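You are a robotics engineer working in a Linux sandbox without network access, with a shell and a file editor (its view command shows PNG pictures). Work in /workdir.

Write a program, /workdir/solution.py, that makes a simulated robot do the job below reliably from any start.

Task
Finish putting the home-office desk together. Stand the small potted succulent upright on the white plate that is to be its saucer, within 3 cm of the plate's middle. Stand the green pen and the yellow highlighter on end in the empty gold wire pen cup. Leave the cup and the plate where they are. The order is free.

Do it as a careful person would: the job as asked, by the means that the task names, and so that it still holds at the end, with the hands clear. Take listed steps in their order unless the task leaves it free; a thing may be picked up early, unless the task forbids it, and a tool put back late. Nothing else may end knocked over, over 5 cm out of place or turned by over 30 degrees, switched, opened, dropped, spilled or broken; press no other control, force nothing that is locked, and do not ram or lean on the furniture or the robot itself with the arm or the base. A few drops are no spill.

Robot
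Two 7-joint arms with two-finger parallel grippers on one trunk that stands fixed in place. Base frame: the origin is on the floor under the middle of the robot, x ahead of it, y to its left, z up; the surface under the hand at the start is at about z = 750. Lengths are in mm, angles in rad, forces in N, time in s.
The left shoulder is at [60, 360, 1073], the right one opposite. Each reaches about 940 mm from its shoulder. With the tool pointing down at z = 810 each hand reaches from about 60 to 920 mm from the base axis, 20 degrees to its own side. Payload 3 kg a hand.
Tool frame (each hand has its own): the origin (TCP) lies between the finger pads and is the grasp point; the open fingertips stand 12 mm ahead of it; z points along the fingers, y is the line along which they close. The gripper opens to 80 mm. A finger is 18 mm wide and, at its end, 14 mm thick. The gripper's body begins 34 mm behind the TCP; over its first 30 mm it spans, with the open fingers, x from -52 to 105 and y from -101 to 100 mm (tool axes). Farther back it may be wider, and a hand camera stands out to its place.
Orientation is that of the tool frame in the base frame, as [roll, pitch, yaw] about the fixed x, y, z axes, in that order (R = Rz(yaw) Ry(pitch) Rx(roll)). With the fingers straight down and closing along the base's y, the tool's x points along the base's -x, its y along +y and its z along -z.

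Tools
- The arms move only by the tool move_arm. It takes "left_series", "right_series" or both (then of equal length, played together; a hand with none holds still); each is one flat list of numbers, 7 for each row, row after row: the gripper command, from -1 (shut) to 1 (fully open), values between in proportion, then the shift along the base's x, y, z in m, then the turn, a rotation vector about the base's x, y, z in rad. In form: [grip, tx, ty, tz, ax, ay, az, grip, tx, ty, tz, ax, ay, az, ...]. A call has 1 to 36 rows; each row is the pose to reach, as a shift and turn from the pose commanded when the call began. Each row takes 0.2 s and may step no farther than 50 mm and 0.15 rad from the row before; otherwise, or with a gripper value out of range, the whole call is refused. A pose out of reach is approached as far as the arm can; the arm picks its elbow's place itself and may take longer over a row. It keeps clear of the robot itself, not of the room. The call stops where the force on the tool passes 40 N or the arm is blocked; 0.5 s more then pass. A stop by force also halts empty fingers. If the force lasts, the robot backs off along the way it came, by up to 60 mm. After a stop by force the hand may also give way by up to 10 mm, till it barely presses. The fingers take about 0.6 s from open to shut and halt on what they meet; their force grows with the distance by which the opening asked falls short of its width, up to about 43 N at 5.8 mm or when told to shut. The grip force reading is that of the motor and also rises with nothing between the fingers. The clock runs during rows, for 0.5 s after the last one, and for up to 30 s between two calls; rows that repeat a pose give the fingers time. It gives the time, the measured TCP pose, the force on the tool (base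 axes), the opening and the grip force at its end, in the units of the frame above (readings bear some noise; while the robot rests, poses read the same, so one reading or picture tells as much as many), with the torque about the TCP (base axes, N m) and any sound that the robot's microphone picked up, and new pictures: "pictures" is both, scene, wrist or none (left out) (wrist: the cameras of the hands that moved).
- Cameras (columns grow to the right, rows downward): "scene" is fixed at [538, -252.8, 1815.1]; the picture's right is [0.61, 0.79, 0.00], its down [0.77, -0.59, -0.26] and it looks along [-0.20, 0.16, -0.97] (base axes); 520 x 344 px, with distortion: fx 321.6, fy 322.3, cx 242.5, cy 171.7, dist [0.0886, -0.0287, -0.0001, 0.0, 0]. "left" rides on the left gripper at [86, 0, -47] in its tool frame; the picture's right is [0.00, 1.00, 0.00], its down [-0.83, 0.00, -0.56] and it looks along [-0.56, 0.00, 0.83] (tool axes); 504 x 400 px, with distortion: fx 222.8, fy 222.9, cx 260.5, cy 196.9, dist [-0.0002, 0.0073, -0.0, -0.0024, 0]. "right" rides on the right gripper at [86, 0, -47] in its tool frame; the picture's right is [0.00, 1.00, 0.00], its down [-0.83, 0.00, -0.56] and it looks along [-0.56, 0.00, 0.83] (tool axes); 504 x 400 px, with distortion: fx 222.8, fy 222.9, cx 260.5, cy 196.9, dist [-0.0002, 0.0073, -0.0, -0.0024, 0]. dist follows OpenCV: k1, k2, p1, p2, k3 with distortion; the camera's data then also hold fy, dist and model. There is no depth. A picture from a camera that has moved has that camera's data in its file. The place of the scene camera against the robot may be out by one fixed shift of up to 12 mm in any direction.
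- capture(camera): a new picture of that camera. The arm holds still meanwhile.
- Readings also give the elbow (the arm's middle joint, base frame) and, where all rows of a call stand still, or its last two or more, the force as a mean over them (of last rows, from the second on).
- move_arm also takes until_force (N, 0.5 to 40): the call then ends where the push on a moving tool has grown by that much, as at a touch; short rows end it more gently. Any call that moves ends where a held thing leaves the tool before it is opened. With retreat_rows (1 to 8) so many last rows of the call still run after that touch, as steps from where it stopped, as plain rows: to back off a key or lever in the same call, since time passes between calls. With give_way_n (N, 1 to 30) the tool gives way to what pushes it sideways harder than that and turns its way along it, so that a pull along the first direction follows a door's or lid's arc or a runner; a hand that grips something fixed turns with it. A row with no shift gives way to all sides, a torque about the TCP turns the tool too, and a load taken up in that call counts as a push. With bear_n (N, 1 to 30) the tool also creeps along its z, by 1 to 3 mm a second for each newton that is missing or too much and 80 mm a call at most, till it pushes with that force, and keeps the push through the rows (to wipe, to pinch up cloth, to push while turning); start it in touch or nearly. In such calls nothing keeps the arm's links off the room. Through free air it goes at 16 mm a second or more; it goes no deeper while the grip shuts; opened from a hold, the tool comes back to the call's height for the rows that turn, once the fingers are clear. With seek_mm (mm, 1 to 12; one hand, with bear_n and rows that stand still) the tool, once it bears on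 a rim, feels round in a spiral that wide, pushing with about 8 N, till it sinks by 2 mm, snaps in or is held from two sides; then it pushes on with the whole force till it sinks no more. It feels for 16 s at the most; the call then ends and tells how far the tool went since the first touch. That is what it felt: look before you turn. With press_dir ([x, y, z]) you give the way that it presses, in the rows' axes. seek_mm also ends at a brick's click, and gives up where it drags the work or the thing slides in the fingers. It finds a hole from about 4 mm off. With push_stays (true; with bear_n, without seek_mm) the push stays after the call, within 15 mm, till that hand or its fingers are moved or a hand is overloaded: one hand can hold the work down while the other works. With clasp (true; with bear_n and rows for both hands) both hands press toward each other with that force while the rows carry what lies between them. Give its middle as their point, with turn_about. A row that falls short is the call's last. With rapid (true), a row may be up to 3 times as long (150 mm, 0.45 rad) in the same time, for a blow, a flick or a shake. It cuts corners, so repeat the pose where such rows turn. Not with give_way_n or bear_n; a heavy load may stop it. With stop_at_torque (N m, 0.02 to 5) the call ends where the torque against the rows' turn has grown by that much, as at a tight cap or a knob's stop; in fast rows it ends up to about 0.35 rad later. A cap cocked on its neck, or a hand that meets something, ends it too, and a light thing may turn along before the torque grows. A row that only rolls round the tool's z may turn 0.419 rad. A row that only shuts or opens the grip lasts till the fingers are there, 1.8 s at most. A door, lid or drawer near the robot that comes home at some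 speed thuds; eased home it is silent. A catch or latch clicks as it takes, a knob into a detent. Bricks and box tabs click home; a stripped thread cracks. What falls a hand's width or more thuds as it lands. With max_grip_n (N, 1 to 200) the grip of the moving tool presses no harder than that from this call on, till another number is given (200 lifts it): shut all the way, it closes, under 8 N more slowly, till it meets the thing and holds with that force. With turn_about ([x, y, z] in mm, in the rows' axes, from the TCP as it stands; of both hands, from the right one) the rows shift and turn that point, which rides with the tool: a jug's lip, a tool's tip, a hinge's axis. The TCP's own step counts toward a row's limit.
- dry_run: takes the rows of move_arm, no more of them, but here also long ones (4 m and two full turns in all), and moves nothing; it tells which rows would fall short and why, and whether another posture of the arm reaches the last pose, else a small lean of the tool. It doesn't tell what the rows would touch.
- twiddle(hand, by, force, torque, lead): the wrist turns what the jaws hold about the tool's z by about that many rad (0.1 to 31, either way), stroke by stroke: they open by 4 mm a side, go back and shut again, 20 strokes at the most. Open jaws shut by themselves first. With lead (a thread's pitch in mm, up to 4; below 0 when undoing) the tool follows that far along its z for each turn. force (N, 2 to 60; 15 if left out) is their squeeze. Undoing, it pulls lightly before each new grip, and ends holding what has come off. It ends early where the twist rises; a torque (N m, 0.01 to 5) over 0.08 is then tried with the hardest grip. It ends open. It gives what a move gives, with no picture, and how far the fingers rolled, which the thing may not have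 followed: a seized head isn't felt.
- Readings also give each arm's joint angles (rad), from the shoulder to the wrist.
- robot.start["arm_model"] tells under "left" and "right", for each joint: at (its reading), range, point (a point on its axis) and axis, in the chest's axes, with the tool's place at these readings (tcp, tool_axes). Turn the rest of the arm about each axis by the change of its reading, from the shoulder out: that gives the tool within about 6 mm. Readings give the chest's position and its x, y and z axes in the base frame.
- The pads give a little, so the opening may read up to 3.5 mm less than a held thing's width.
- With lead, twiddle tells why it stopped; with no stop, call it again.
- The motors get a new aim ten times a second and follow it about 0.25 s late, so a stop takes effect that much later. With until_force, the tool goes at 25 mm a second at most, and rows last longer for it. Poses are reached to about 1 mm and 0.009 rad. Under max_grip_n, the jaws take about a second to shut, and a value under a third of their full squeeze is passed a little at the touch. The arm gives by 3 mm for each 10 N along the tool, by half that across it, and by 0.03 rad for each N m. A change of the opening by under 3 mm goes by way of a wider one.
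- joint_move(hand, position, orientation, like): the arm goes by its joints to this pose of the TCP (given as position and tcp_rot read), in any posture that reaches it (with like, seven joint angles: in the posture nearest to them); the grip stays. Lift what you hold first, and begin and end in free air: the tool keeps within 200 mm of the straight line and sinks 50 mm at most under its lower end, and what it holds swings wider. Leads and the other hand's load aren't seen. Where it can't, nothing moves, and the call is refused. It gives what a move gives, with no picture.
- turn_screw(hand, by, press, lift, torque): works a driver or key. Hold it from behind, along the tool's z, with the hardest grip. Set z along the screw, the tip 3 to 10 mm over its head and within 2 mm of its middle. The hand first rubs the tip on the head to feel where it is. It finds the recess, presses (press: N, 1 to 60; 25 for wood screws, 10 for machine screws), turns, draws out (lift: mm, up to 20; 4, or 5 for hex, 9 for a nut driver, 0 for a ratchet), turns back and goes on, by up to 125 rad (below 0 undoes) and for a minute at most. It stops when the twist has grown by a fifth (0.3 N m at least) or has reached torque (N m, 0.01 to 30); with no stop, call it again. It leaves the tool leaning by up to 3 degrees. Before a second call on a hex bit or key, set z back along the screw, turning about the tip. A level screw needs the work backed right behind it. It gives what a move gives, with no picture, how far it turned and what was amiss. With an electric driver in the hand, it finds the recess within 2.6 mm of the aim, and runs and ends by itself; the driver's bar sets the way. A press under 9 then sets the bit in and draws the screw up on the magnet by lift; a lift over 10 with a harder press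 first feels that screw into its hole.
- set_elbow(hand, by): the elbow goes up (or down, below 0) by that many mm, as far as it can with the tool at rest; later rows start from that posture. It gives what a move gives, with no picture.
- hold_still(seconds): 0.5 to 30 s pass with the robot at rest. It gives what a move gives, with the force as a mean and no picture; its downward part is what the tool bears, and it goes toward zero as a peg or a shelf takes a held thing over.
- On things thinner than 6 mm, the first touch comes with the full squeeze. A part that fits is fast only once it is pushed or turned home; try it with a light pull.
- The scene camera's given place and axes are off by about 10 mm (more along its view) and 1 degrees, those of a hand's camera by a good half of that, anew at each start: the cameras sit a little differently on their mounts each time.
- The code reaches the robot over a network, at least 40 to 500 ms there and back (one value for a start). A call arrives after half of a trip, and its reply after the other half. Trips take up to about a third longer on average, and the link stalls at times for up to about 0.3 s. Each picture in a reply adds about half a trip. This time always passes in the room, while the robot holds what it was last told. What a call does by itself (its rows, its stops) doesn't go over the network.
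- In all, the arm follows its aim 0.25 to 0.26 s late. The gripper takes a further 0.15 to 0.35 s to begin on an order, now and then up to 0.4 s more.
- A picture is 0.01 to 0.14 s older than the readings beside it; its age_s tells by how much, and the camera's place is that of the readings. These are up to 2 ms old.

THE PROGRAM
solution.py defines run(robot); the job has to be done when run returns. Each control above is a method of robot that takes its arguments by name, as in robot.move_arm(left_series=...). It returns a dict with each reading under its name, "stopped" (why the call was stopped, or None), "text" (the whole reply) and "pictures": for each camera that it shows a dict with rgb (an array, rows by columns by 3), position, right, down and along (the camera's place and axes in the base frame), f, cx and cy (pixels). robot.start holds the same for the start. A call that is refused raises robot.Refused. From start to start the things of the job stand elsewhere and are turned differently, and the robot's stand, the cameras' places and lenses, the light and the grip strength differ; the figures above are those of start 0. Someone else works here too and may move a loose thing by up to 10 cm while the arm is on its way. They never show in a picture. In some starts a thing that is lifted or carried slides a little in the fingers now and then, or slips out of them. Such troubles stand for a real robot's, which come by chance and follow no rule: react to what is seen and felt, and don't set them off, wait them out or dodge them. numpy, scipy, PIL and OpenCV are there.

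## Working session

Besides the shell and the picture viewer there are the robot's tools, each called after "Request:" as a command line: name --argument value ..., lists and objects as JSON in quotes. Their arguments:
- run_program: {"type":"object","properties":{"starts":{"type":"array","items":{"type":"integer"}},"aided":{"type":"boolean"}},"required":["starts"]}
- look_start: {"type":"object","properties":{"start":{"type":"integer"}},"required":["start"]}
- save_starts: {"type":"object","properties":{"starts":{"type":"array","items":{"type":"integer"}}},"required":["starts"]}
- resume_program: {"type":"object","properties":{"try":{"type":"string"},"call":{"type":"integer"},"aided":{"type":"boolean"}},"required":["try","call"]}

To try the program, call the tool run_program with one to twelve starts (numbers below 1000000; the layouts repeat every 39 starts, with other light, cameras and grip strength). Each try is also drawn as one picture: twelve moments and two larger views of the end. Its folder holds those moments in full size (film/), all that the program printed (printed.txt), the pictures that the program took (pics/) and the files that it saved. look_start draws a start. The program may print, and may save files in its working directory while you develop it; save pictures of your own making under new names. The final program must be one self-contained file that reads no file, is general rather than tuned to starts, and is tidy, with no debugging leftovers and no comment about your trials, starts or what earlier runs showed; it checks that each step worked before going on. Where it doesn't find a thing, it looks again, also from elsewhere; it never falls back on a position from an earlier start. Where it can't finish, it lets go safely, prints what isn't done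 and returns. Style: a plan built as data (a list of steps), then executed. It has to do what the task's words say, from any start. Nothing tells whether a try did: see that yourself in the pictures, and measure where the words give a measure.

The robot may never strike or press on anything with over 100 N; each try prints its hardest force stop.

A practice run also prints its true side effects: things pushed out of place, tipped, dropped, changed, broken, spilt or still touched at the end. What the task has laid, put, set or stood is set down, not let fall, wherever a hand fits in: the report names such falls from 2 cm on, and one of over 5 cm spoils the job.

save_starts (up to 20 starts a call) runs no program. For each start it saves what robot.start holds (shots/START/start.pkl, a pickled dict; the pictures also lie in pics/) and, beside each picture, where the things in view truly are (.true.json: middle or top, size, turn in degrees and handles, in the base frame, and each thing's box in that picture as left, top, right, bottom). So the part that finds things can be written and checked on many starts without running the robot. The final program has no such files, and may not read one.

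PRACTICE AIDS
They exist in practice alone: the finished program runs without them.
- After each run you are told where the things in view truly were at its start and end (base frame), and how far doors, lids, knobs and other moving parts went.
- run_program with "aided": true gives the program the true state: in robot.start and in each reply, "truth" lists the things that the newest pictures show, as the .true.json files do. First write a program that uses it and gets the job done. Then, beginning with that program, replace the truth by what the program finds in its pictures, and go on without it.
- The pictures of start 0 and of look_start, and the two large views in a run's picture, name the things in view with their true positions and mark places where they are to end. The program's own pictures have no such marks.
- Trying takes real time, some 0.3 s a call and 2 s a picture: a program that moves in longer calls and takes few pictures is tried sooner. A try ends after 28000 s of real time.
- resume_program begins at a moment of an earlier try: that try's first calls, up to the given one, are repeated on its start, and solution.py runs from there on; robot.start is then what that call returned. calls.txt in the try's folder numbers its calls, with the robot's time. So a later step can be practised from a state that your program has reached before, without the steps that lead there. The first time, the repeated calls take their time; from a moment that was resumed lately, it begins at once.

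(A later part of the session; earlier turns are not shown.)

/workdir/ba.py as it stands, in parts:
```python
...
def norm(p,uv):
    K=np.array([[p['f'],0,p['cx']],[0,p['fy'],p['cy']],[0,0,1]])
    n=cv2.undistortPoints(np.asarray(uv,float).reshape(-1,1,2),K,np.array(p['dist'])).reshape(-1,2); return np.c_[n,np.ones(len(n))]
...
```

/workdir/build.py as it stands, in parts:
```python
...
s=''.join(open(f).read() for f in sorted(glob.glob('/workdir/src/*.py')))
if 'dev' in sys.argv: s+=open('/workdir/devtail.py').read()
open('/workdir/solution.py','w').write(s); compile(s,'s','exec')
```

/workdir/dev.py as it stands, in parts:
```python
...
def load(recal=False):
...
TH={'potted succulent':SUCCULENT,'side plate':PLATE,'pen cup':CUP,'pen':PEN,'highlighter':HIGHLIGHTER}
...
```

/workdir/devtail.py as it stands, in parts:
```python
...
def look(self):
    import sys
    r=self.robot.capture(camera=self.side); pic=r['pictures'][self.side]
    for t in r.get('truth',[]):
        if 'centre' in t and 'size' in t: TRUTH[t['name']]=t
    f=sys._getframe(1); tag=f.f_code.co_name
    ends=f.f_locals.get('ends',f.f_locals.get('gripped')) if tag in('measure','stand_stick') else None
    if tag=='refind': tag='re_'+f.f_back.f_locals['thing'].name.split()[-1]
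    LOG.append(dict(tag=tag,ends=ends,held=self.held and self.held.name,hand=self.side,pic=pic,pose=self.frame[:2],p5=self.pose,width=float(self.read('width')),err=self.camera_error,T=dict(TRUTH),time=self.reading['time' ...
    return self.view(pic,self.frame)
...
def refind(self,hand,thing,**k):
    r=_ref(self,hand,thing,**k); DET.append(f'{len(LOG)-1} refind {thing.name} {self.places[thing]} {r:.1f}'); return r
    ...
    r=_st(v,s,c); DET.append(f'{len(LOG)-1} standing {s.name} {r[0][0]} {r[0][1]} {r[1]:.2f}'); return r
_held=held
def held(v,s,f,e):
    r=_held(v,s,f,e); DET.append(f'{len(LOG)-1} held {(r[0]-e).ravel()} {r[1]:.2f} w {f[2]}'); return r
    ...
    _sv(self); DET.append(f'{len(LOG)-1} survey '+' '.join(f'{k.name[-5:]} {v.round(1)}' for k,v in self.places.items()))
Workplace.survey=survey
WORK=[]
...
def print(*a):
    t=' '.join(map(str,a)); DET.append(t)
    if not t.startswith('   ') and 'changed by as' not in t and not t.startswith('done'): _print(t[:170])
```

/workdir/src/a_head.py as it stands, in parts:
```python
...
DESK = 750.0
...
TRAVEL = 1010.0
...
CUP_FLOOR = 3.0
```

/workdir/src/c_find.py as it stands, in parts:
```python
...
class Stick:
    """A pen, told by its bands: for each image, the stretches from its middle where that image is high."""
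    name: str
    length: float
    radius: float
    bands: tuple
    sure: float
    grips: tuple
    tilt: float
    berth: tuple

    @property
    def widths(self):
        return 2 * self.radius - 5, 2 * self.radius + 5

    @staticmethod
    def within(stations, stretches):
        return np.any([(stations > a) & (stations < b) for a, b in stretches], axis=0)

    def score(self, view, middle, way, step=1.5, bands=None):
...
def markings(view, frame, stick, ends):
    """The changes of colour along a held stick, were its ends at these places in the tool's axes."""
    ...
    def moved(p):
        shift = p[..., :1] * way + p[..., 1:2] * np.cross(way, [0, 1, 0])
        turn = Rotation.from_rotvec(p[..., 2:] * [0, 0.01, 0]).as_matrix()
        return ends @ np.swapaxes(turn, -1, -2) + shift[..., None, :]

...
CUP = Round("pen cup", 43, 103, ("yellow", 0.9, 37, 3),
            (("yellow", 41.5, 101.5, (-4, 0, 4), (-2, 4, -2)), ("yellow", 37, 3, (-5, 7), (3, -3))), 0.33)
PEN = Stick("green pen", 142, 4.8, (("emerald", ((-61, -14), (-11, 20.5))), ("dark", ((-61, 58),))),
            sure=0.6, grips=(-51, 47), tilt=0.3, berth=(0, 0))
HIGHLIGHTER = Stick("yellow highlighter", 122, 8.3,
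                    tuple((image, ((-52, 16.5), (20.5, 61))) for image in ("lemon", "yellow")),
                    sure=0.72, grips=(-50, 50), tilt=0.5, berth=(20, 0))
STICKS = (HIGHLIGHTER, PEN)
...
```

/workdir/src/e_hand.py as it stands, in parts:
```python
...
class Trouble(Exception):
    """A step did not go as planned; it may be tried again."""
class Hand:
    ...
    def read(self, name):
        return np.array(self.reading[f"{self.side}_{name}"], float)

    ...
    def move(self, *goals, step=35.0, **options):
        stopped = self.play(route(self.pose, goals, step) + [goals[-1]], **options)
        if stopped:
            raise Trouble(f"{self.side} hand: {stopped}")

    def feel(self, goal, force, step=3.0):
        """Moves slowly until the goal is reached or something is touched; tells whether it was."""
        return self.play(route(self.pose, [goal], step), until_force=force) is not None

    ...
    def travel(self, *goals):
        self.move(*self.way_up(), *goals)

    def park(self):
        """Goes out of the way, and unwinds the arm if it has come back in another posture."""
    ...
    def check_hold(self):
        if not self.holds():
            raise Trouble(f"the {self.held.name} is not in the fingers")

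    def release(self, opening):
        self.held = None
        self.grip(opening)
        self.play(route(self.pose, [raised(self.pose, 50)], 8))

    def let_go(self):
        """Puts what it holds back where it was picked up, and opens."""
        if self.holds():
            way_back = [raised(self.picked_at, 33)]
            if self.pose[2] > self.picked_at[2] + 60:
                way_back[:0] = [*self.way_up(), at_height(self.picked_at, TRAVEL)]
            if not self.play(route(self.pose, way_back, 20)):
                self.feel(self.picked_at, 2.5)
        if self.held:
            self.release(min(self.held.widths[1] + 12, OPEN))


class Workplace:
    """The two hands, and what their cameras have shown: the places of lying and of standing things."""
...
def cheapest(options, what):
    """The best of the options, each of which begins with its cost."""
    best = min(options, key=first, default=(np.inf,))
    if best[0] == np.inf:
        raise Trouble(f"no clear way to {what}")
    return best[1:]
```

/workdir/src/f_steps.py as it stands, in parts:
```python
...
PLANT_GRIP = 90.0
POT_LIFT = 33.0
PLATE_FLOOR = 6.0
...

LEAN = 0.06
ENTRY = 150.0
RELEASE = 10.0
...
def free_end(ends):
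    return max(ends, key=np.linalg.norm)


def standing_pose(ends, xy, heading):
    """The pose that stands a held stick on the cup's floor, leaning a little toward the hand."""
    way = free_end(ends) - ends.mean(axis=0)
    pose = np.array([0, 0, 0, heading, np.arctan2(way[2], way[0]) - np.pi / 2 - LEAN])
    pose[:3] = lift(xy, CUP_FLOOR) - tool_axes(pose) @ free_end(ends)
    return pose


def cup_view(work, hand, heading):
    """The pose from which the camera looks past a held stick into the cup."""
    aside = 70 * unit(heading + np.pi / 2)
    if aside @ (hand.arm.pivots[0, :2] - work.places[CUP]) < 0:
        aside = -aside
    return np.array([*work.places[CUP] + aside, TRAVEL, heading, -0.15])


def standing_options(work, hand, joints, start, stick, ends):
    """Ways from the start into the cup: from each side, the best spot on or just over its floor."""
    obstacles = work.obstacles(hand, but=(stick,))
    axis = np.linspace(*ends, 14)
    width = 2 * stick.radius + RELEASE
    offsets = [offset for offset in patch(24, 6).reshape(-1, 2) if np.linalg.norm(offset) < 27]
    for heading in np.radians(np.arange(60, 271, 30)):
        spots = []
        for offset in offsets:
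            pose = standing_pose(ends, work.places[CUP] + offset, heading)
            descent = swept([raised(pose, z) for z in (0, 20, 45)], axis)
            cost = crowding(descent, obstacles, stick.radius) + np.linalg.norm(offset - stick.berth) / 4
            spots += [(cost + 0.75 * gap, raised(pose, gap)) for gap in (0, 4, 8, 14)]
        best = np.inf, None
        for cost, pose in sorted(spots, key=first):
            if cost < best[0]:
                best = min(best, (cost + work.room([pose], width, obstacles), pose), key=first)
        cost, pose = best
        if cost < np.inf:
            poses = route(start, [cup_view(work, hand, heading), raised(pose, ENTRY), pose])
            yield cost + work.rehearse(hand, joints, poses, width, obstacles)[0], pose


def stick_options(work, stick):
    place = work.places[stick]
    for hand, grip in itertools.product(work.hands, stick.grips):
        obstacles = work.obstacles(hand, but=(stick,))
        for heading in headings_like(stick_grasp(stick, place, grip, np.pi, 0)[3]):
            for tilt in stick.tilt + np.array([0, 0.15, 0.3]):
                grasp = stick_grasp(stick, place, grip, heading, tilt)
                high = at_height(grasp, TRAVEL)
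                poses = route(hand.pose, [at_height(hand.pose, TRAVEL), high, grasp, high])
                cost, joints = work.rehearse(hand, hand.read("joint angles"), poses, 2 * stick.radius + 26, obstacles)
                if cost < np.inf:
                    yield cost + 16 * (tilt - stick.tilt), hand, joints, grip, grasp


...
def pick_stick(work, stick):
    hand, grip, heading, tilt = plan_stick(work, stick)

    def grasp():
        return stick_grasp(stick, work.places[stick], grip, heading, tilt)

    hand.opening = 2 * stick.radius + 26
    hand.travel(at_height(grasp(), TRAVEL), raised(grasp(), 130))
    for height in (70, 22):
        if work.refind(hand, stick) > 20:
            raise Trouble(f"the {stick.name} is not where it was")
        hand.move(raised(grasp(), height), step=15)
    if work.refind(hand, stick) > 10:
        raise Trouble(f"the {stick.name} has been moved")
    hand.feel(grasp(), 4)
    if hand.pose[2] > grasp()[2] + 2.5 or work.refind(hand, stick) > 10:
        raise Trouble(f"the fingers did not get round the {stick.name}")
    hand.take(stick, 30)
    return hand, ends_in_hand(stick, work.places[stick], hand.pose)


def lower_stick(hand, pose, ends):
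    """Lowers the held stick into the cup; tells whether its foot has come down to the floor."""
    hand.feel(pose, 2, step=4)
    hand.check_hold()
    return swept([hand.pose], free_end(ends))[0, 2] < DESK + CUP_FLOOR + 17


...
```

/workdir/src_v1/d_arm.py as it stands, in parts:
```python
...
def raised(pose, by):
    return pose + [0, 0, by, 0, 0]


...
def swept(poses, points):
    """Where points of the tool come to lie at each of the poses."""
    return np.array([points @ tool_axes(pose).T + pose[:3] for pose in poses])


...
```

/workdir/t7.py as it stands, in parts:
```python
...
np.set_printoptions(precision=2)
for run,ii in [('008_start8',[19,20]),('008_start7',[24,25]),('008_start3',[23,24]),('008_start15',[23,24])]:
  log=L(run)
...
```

View /tmp/m.png

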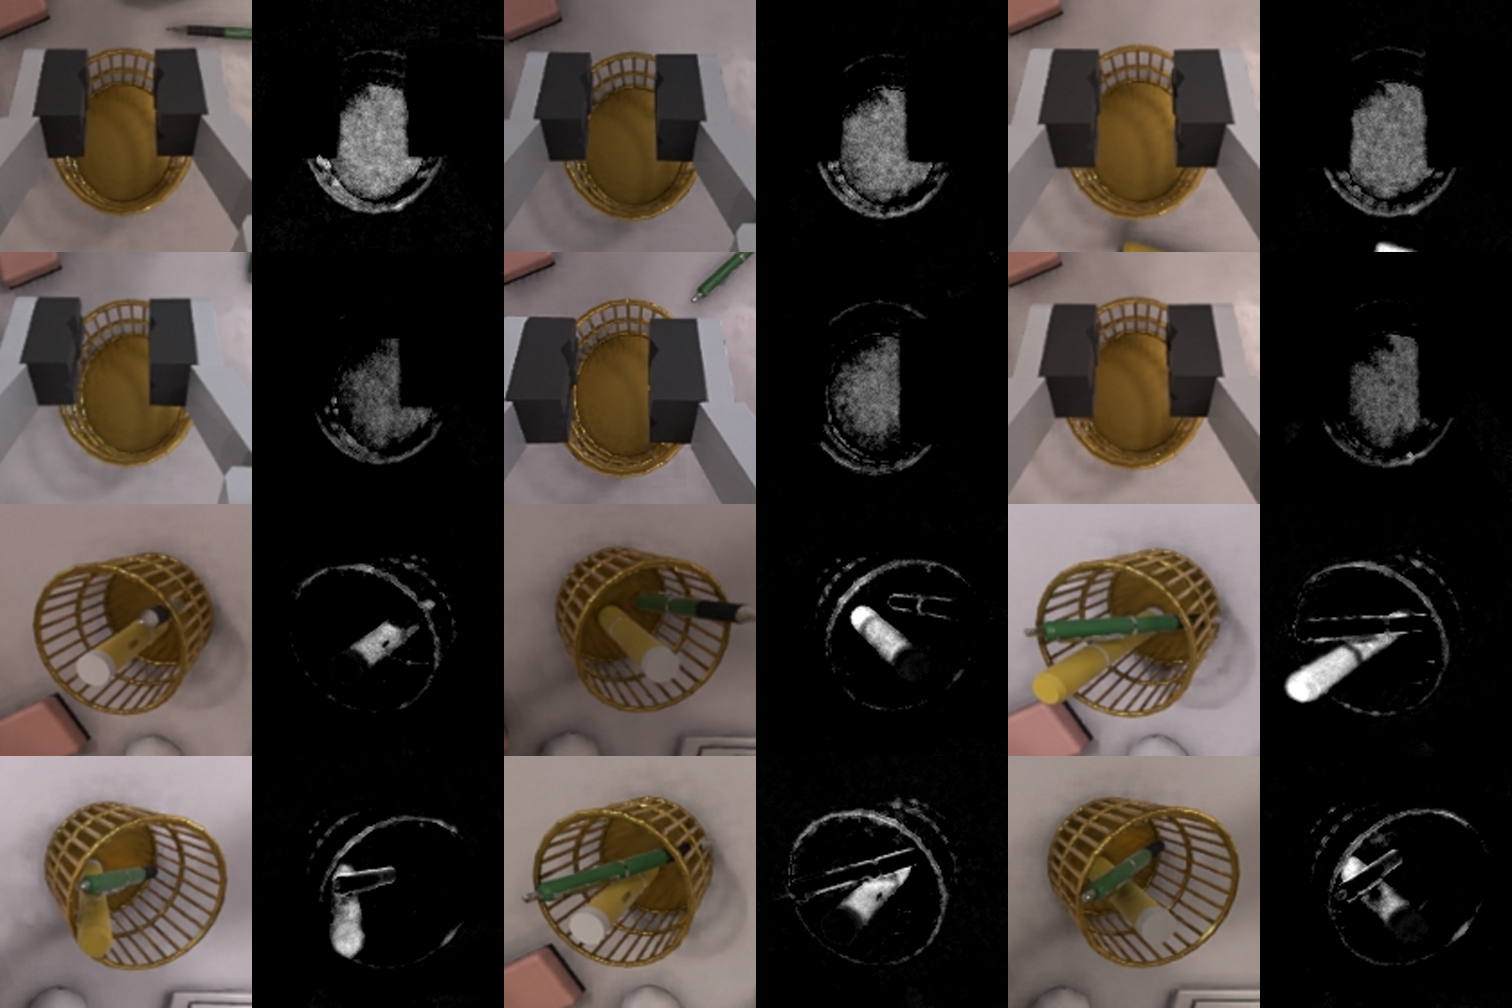

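```bash
cd /workdir && python - <<'E'
def sub(f,a,b,n=1):
    s=open(f).read(); assert s.count(a)>=1,(f,a); open(f,'w').write(s.replace(a,b) if n==0 else s.replace(a,b,n))
f='src/c_find.py'
sub(f,"    berth: tuple\n","    berth: tuple\n    lean: float\n")
sub(f,"berth=(0, 0))","berth=(0, 0), lean=0.09)")
sub(f,"berth=(20, 0))","berth=(20, 0), lean=0.04)")
f='src/f_steps.py'
sub(f,"LEAN = 0.06\n","")
sub(f,"POT_LIFT = 33.0","POT_LIFT = 37.0")
sub(f,"def standing_pose(ends, xy, heading):","def standing_pose(stick, ends, xy, heading):")
sub(f,"- np.pi / 2 - LEAN]","- np.pi / 2 - stick.lean]")
sub(f,"standing_pose(ends, work","standing_pose(stick, ends, work")
sub(f,"for tilt in stick.tilt + np.array([0, 0.15, 0.3]):","for tilt in np.arange(stick.tilt, 0.81, 0.15):")
sub(f,"        hand.move(raised(grasp(), height), step=15)\n","        hand.move(raised(grasp(), height), step=5, until_force=5)\n")
s=open(f).read()
a=s.index("def lower_stick(")
s=s[:a]+'''def bring_over_cup(work, hand, stick, ends):
    """Takes the held stick over the cup; gives the pose that stands it there, or None if the cup has moved."""
    hand.travel()
    hand.check_hold()
    pose, = cheapest(standing_options(work, hand, hand.read("joint angles"), hand.pose, stick, ends), "reach the cup")
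    hand.move(cup_view(work, hand, pose[3]))
    cup = work.places[CUP]
    shift = work.refind(hand, CUP)
    if shift == np.inf:
        raise Trouble("the cup is not where it was")
    if shift > 10:
        return None
    pose[:2] += (work.places[CUP] - cup) / 2
    hand.move(raised(pose, ENTRY))
    hand.check_hold()
    return pose


def lower_stick(hand, pose, ends):
    hand.feel(pose, 2, step=4)
    hand.check_hold()
    if swept([hand.pose], free_end(ends))[0, 2] > DESK + CUP_FLOOR + 17:
        raise Trouble(f"the {hand.held.name} met something on its way into the cup")


def cup_is_round(work, hand):
    """Whether the camera, close by the cup's wall, shows the cup round the lowered stick."""
    place, score = CUP.fit(hand.look(), work.places[CUP])
    return score > 0.7 * CUP.sure and np.linalg.norm(place - work.places[CUP]) < 18


def stand_stick(work, stick):
    hand, gripped = pick_stick(work, stick)
    work.handled.add(stick)
    at_first = markings(hand.look(), hand.frame, stick, gripped)
    hand.move(raised(hand.pose, 40), step=12)
    hand.check_hold()
    ends, lowered_before = gripped, False
    for _ in range(6):
        pose = bring_over_cup(work, hand, stick, ends)
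        if pose is None:
            lowered_before = False
            continue
        seen, fit = slid(hand.look(), hand.frame, stick, gripped, at_first)
        if fit > 0.5 and abs(seen - ends).max() > 5:
            ends = seen
            continue
        lower_stick(hand, pose, ends)
        if lowered_before or cup_is_round(work, hand):
            hand.release(2 * stick.radius + RELEASE)
            return
        lowered_before = True  # the cup counts as in place if it shows there once more from above
    raise Trouble(f"the {stick.name} did not go into the cup")
'''
open(f,'w').write(s)
sub('src/e_hand.py',"raised(self.picked_at, 33)","raised(self.picked_at, 37)")
f='devtail.py'
s=open(f).read()
a=s.index("_held=held"); b=s.index("_cr=cup")
s=s[:a]+'''_slid=slid
def slid(v,f,s,e,m):
    r=_slid(v,f,s,e,m); DET.append(f'{len(LOG)-1} slid {(r[0]-e).ravel()} {r[1]:.2f} w {f[2]}'); return r
'''+s[b:]
s=s.replace("ends=f.f_locals.get('ends',f.f_locals.get('gripped')) if tag in('measure','stand_stick') else None","ends=f.f_locals.get('gripped') if tag=='stand_stick' else None")
s=s.replace("Workplace.survey=survey","""    key=len(self.in_cup)
    if EXTRA and key not in SEEN and CUP in self.places:
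        SEEN.add(key); extra(self)
EXTRA=True; SEEN=set()
def extra(self):
    hand=self.hands[0]
    for o in ((20,165),(-40,125),(-90,0),(-40,-125),(20,-165))+(((20,-85),(-20,0),(20,85)) if not self.handled else ()):
        hand.travel(np.array([*self.places[CUP]+o,TRAVEL,np.pi,0.1])); hand.look()
    hand.park()
Workplace.survey=survey""")
open(f,'w').write(s)
E
python build.py dev; python - <<'E'
from dev import *
for run in ['009_start1','009_start9','009_start11','009_start14','008_start3','008_start15']:
    log=pickle.load(open(f'runs/{run}/log.pkl','rb'))
    for a,b in zip(log,log[1:]):
        for k in TH:
            if k in a['T'] and not a['held'] and not b['held'] and b['tag'].startswith('re_') and b['tag'][3:] in k:
                d=np.subtract(b['T'][k]['centre'],a['T'][k]['centre'])
                if np.linalg.norm(d)>5: print(run,k,a['T'][k]['centre'],d,np.linalg.norm(d).round(),'yaw',b['T'][k]['yaw']-a['T'][k]['yaw'],'hand z',a['p5'][2].round(),b['p5'][2].round())
E
```

```text
009_start1 potted succulent [505.0, -43.0, 810.0] [53. 26.  0.] 59.0 yaw 4.0 hand z 963.0 897.0
009_start9 highlighter [369.0, 221.0, 758.0] [ 43. -73.   0.] 85.0 yaw -4.0 hand z 895.0 836.0
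009_start11 pen [385.0, 19.0, 755.0] [-50. -79.   0.] 93.0 yaw 6.0 hand z 835.0 787.0
009_start14 potted succulent [523.0, 1.0, 810.0] [-67.  74.   0.] 100.0 yaw -2.0 hand z 960.0 896.0
008_start3 potted succulent [530.0, 19.0, 810.0] [ 37. -50.   0.] 62.0 yaw 1.0 hand z 959.0 896.0
008_start15 potted succulent [486.0, -100.0, 810.0] [-33.  71.   0.] 78.0 yaw 4.0 hand z 960.0 898.0
```

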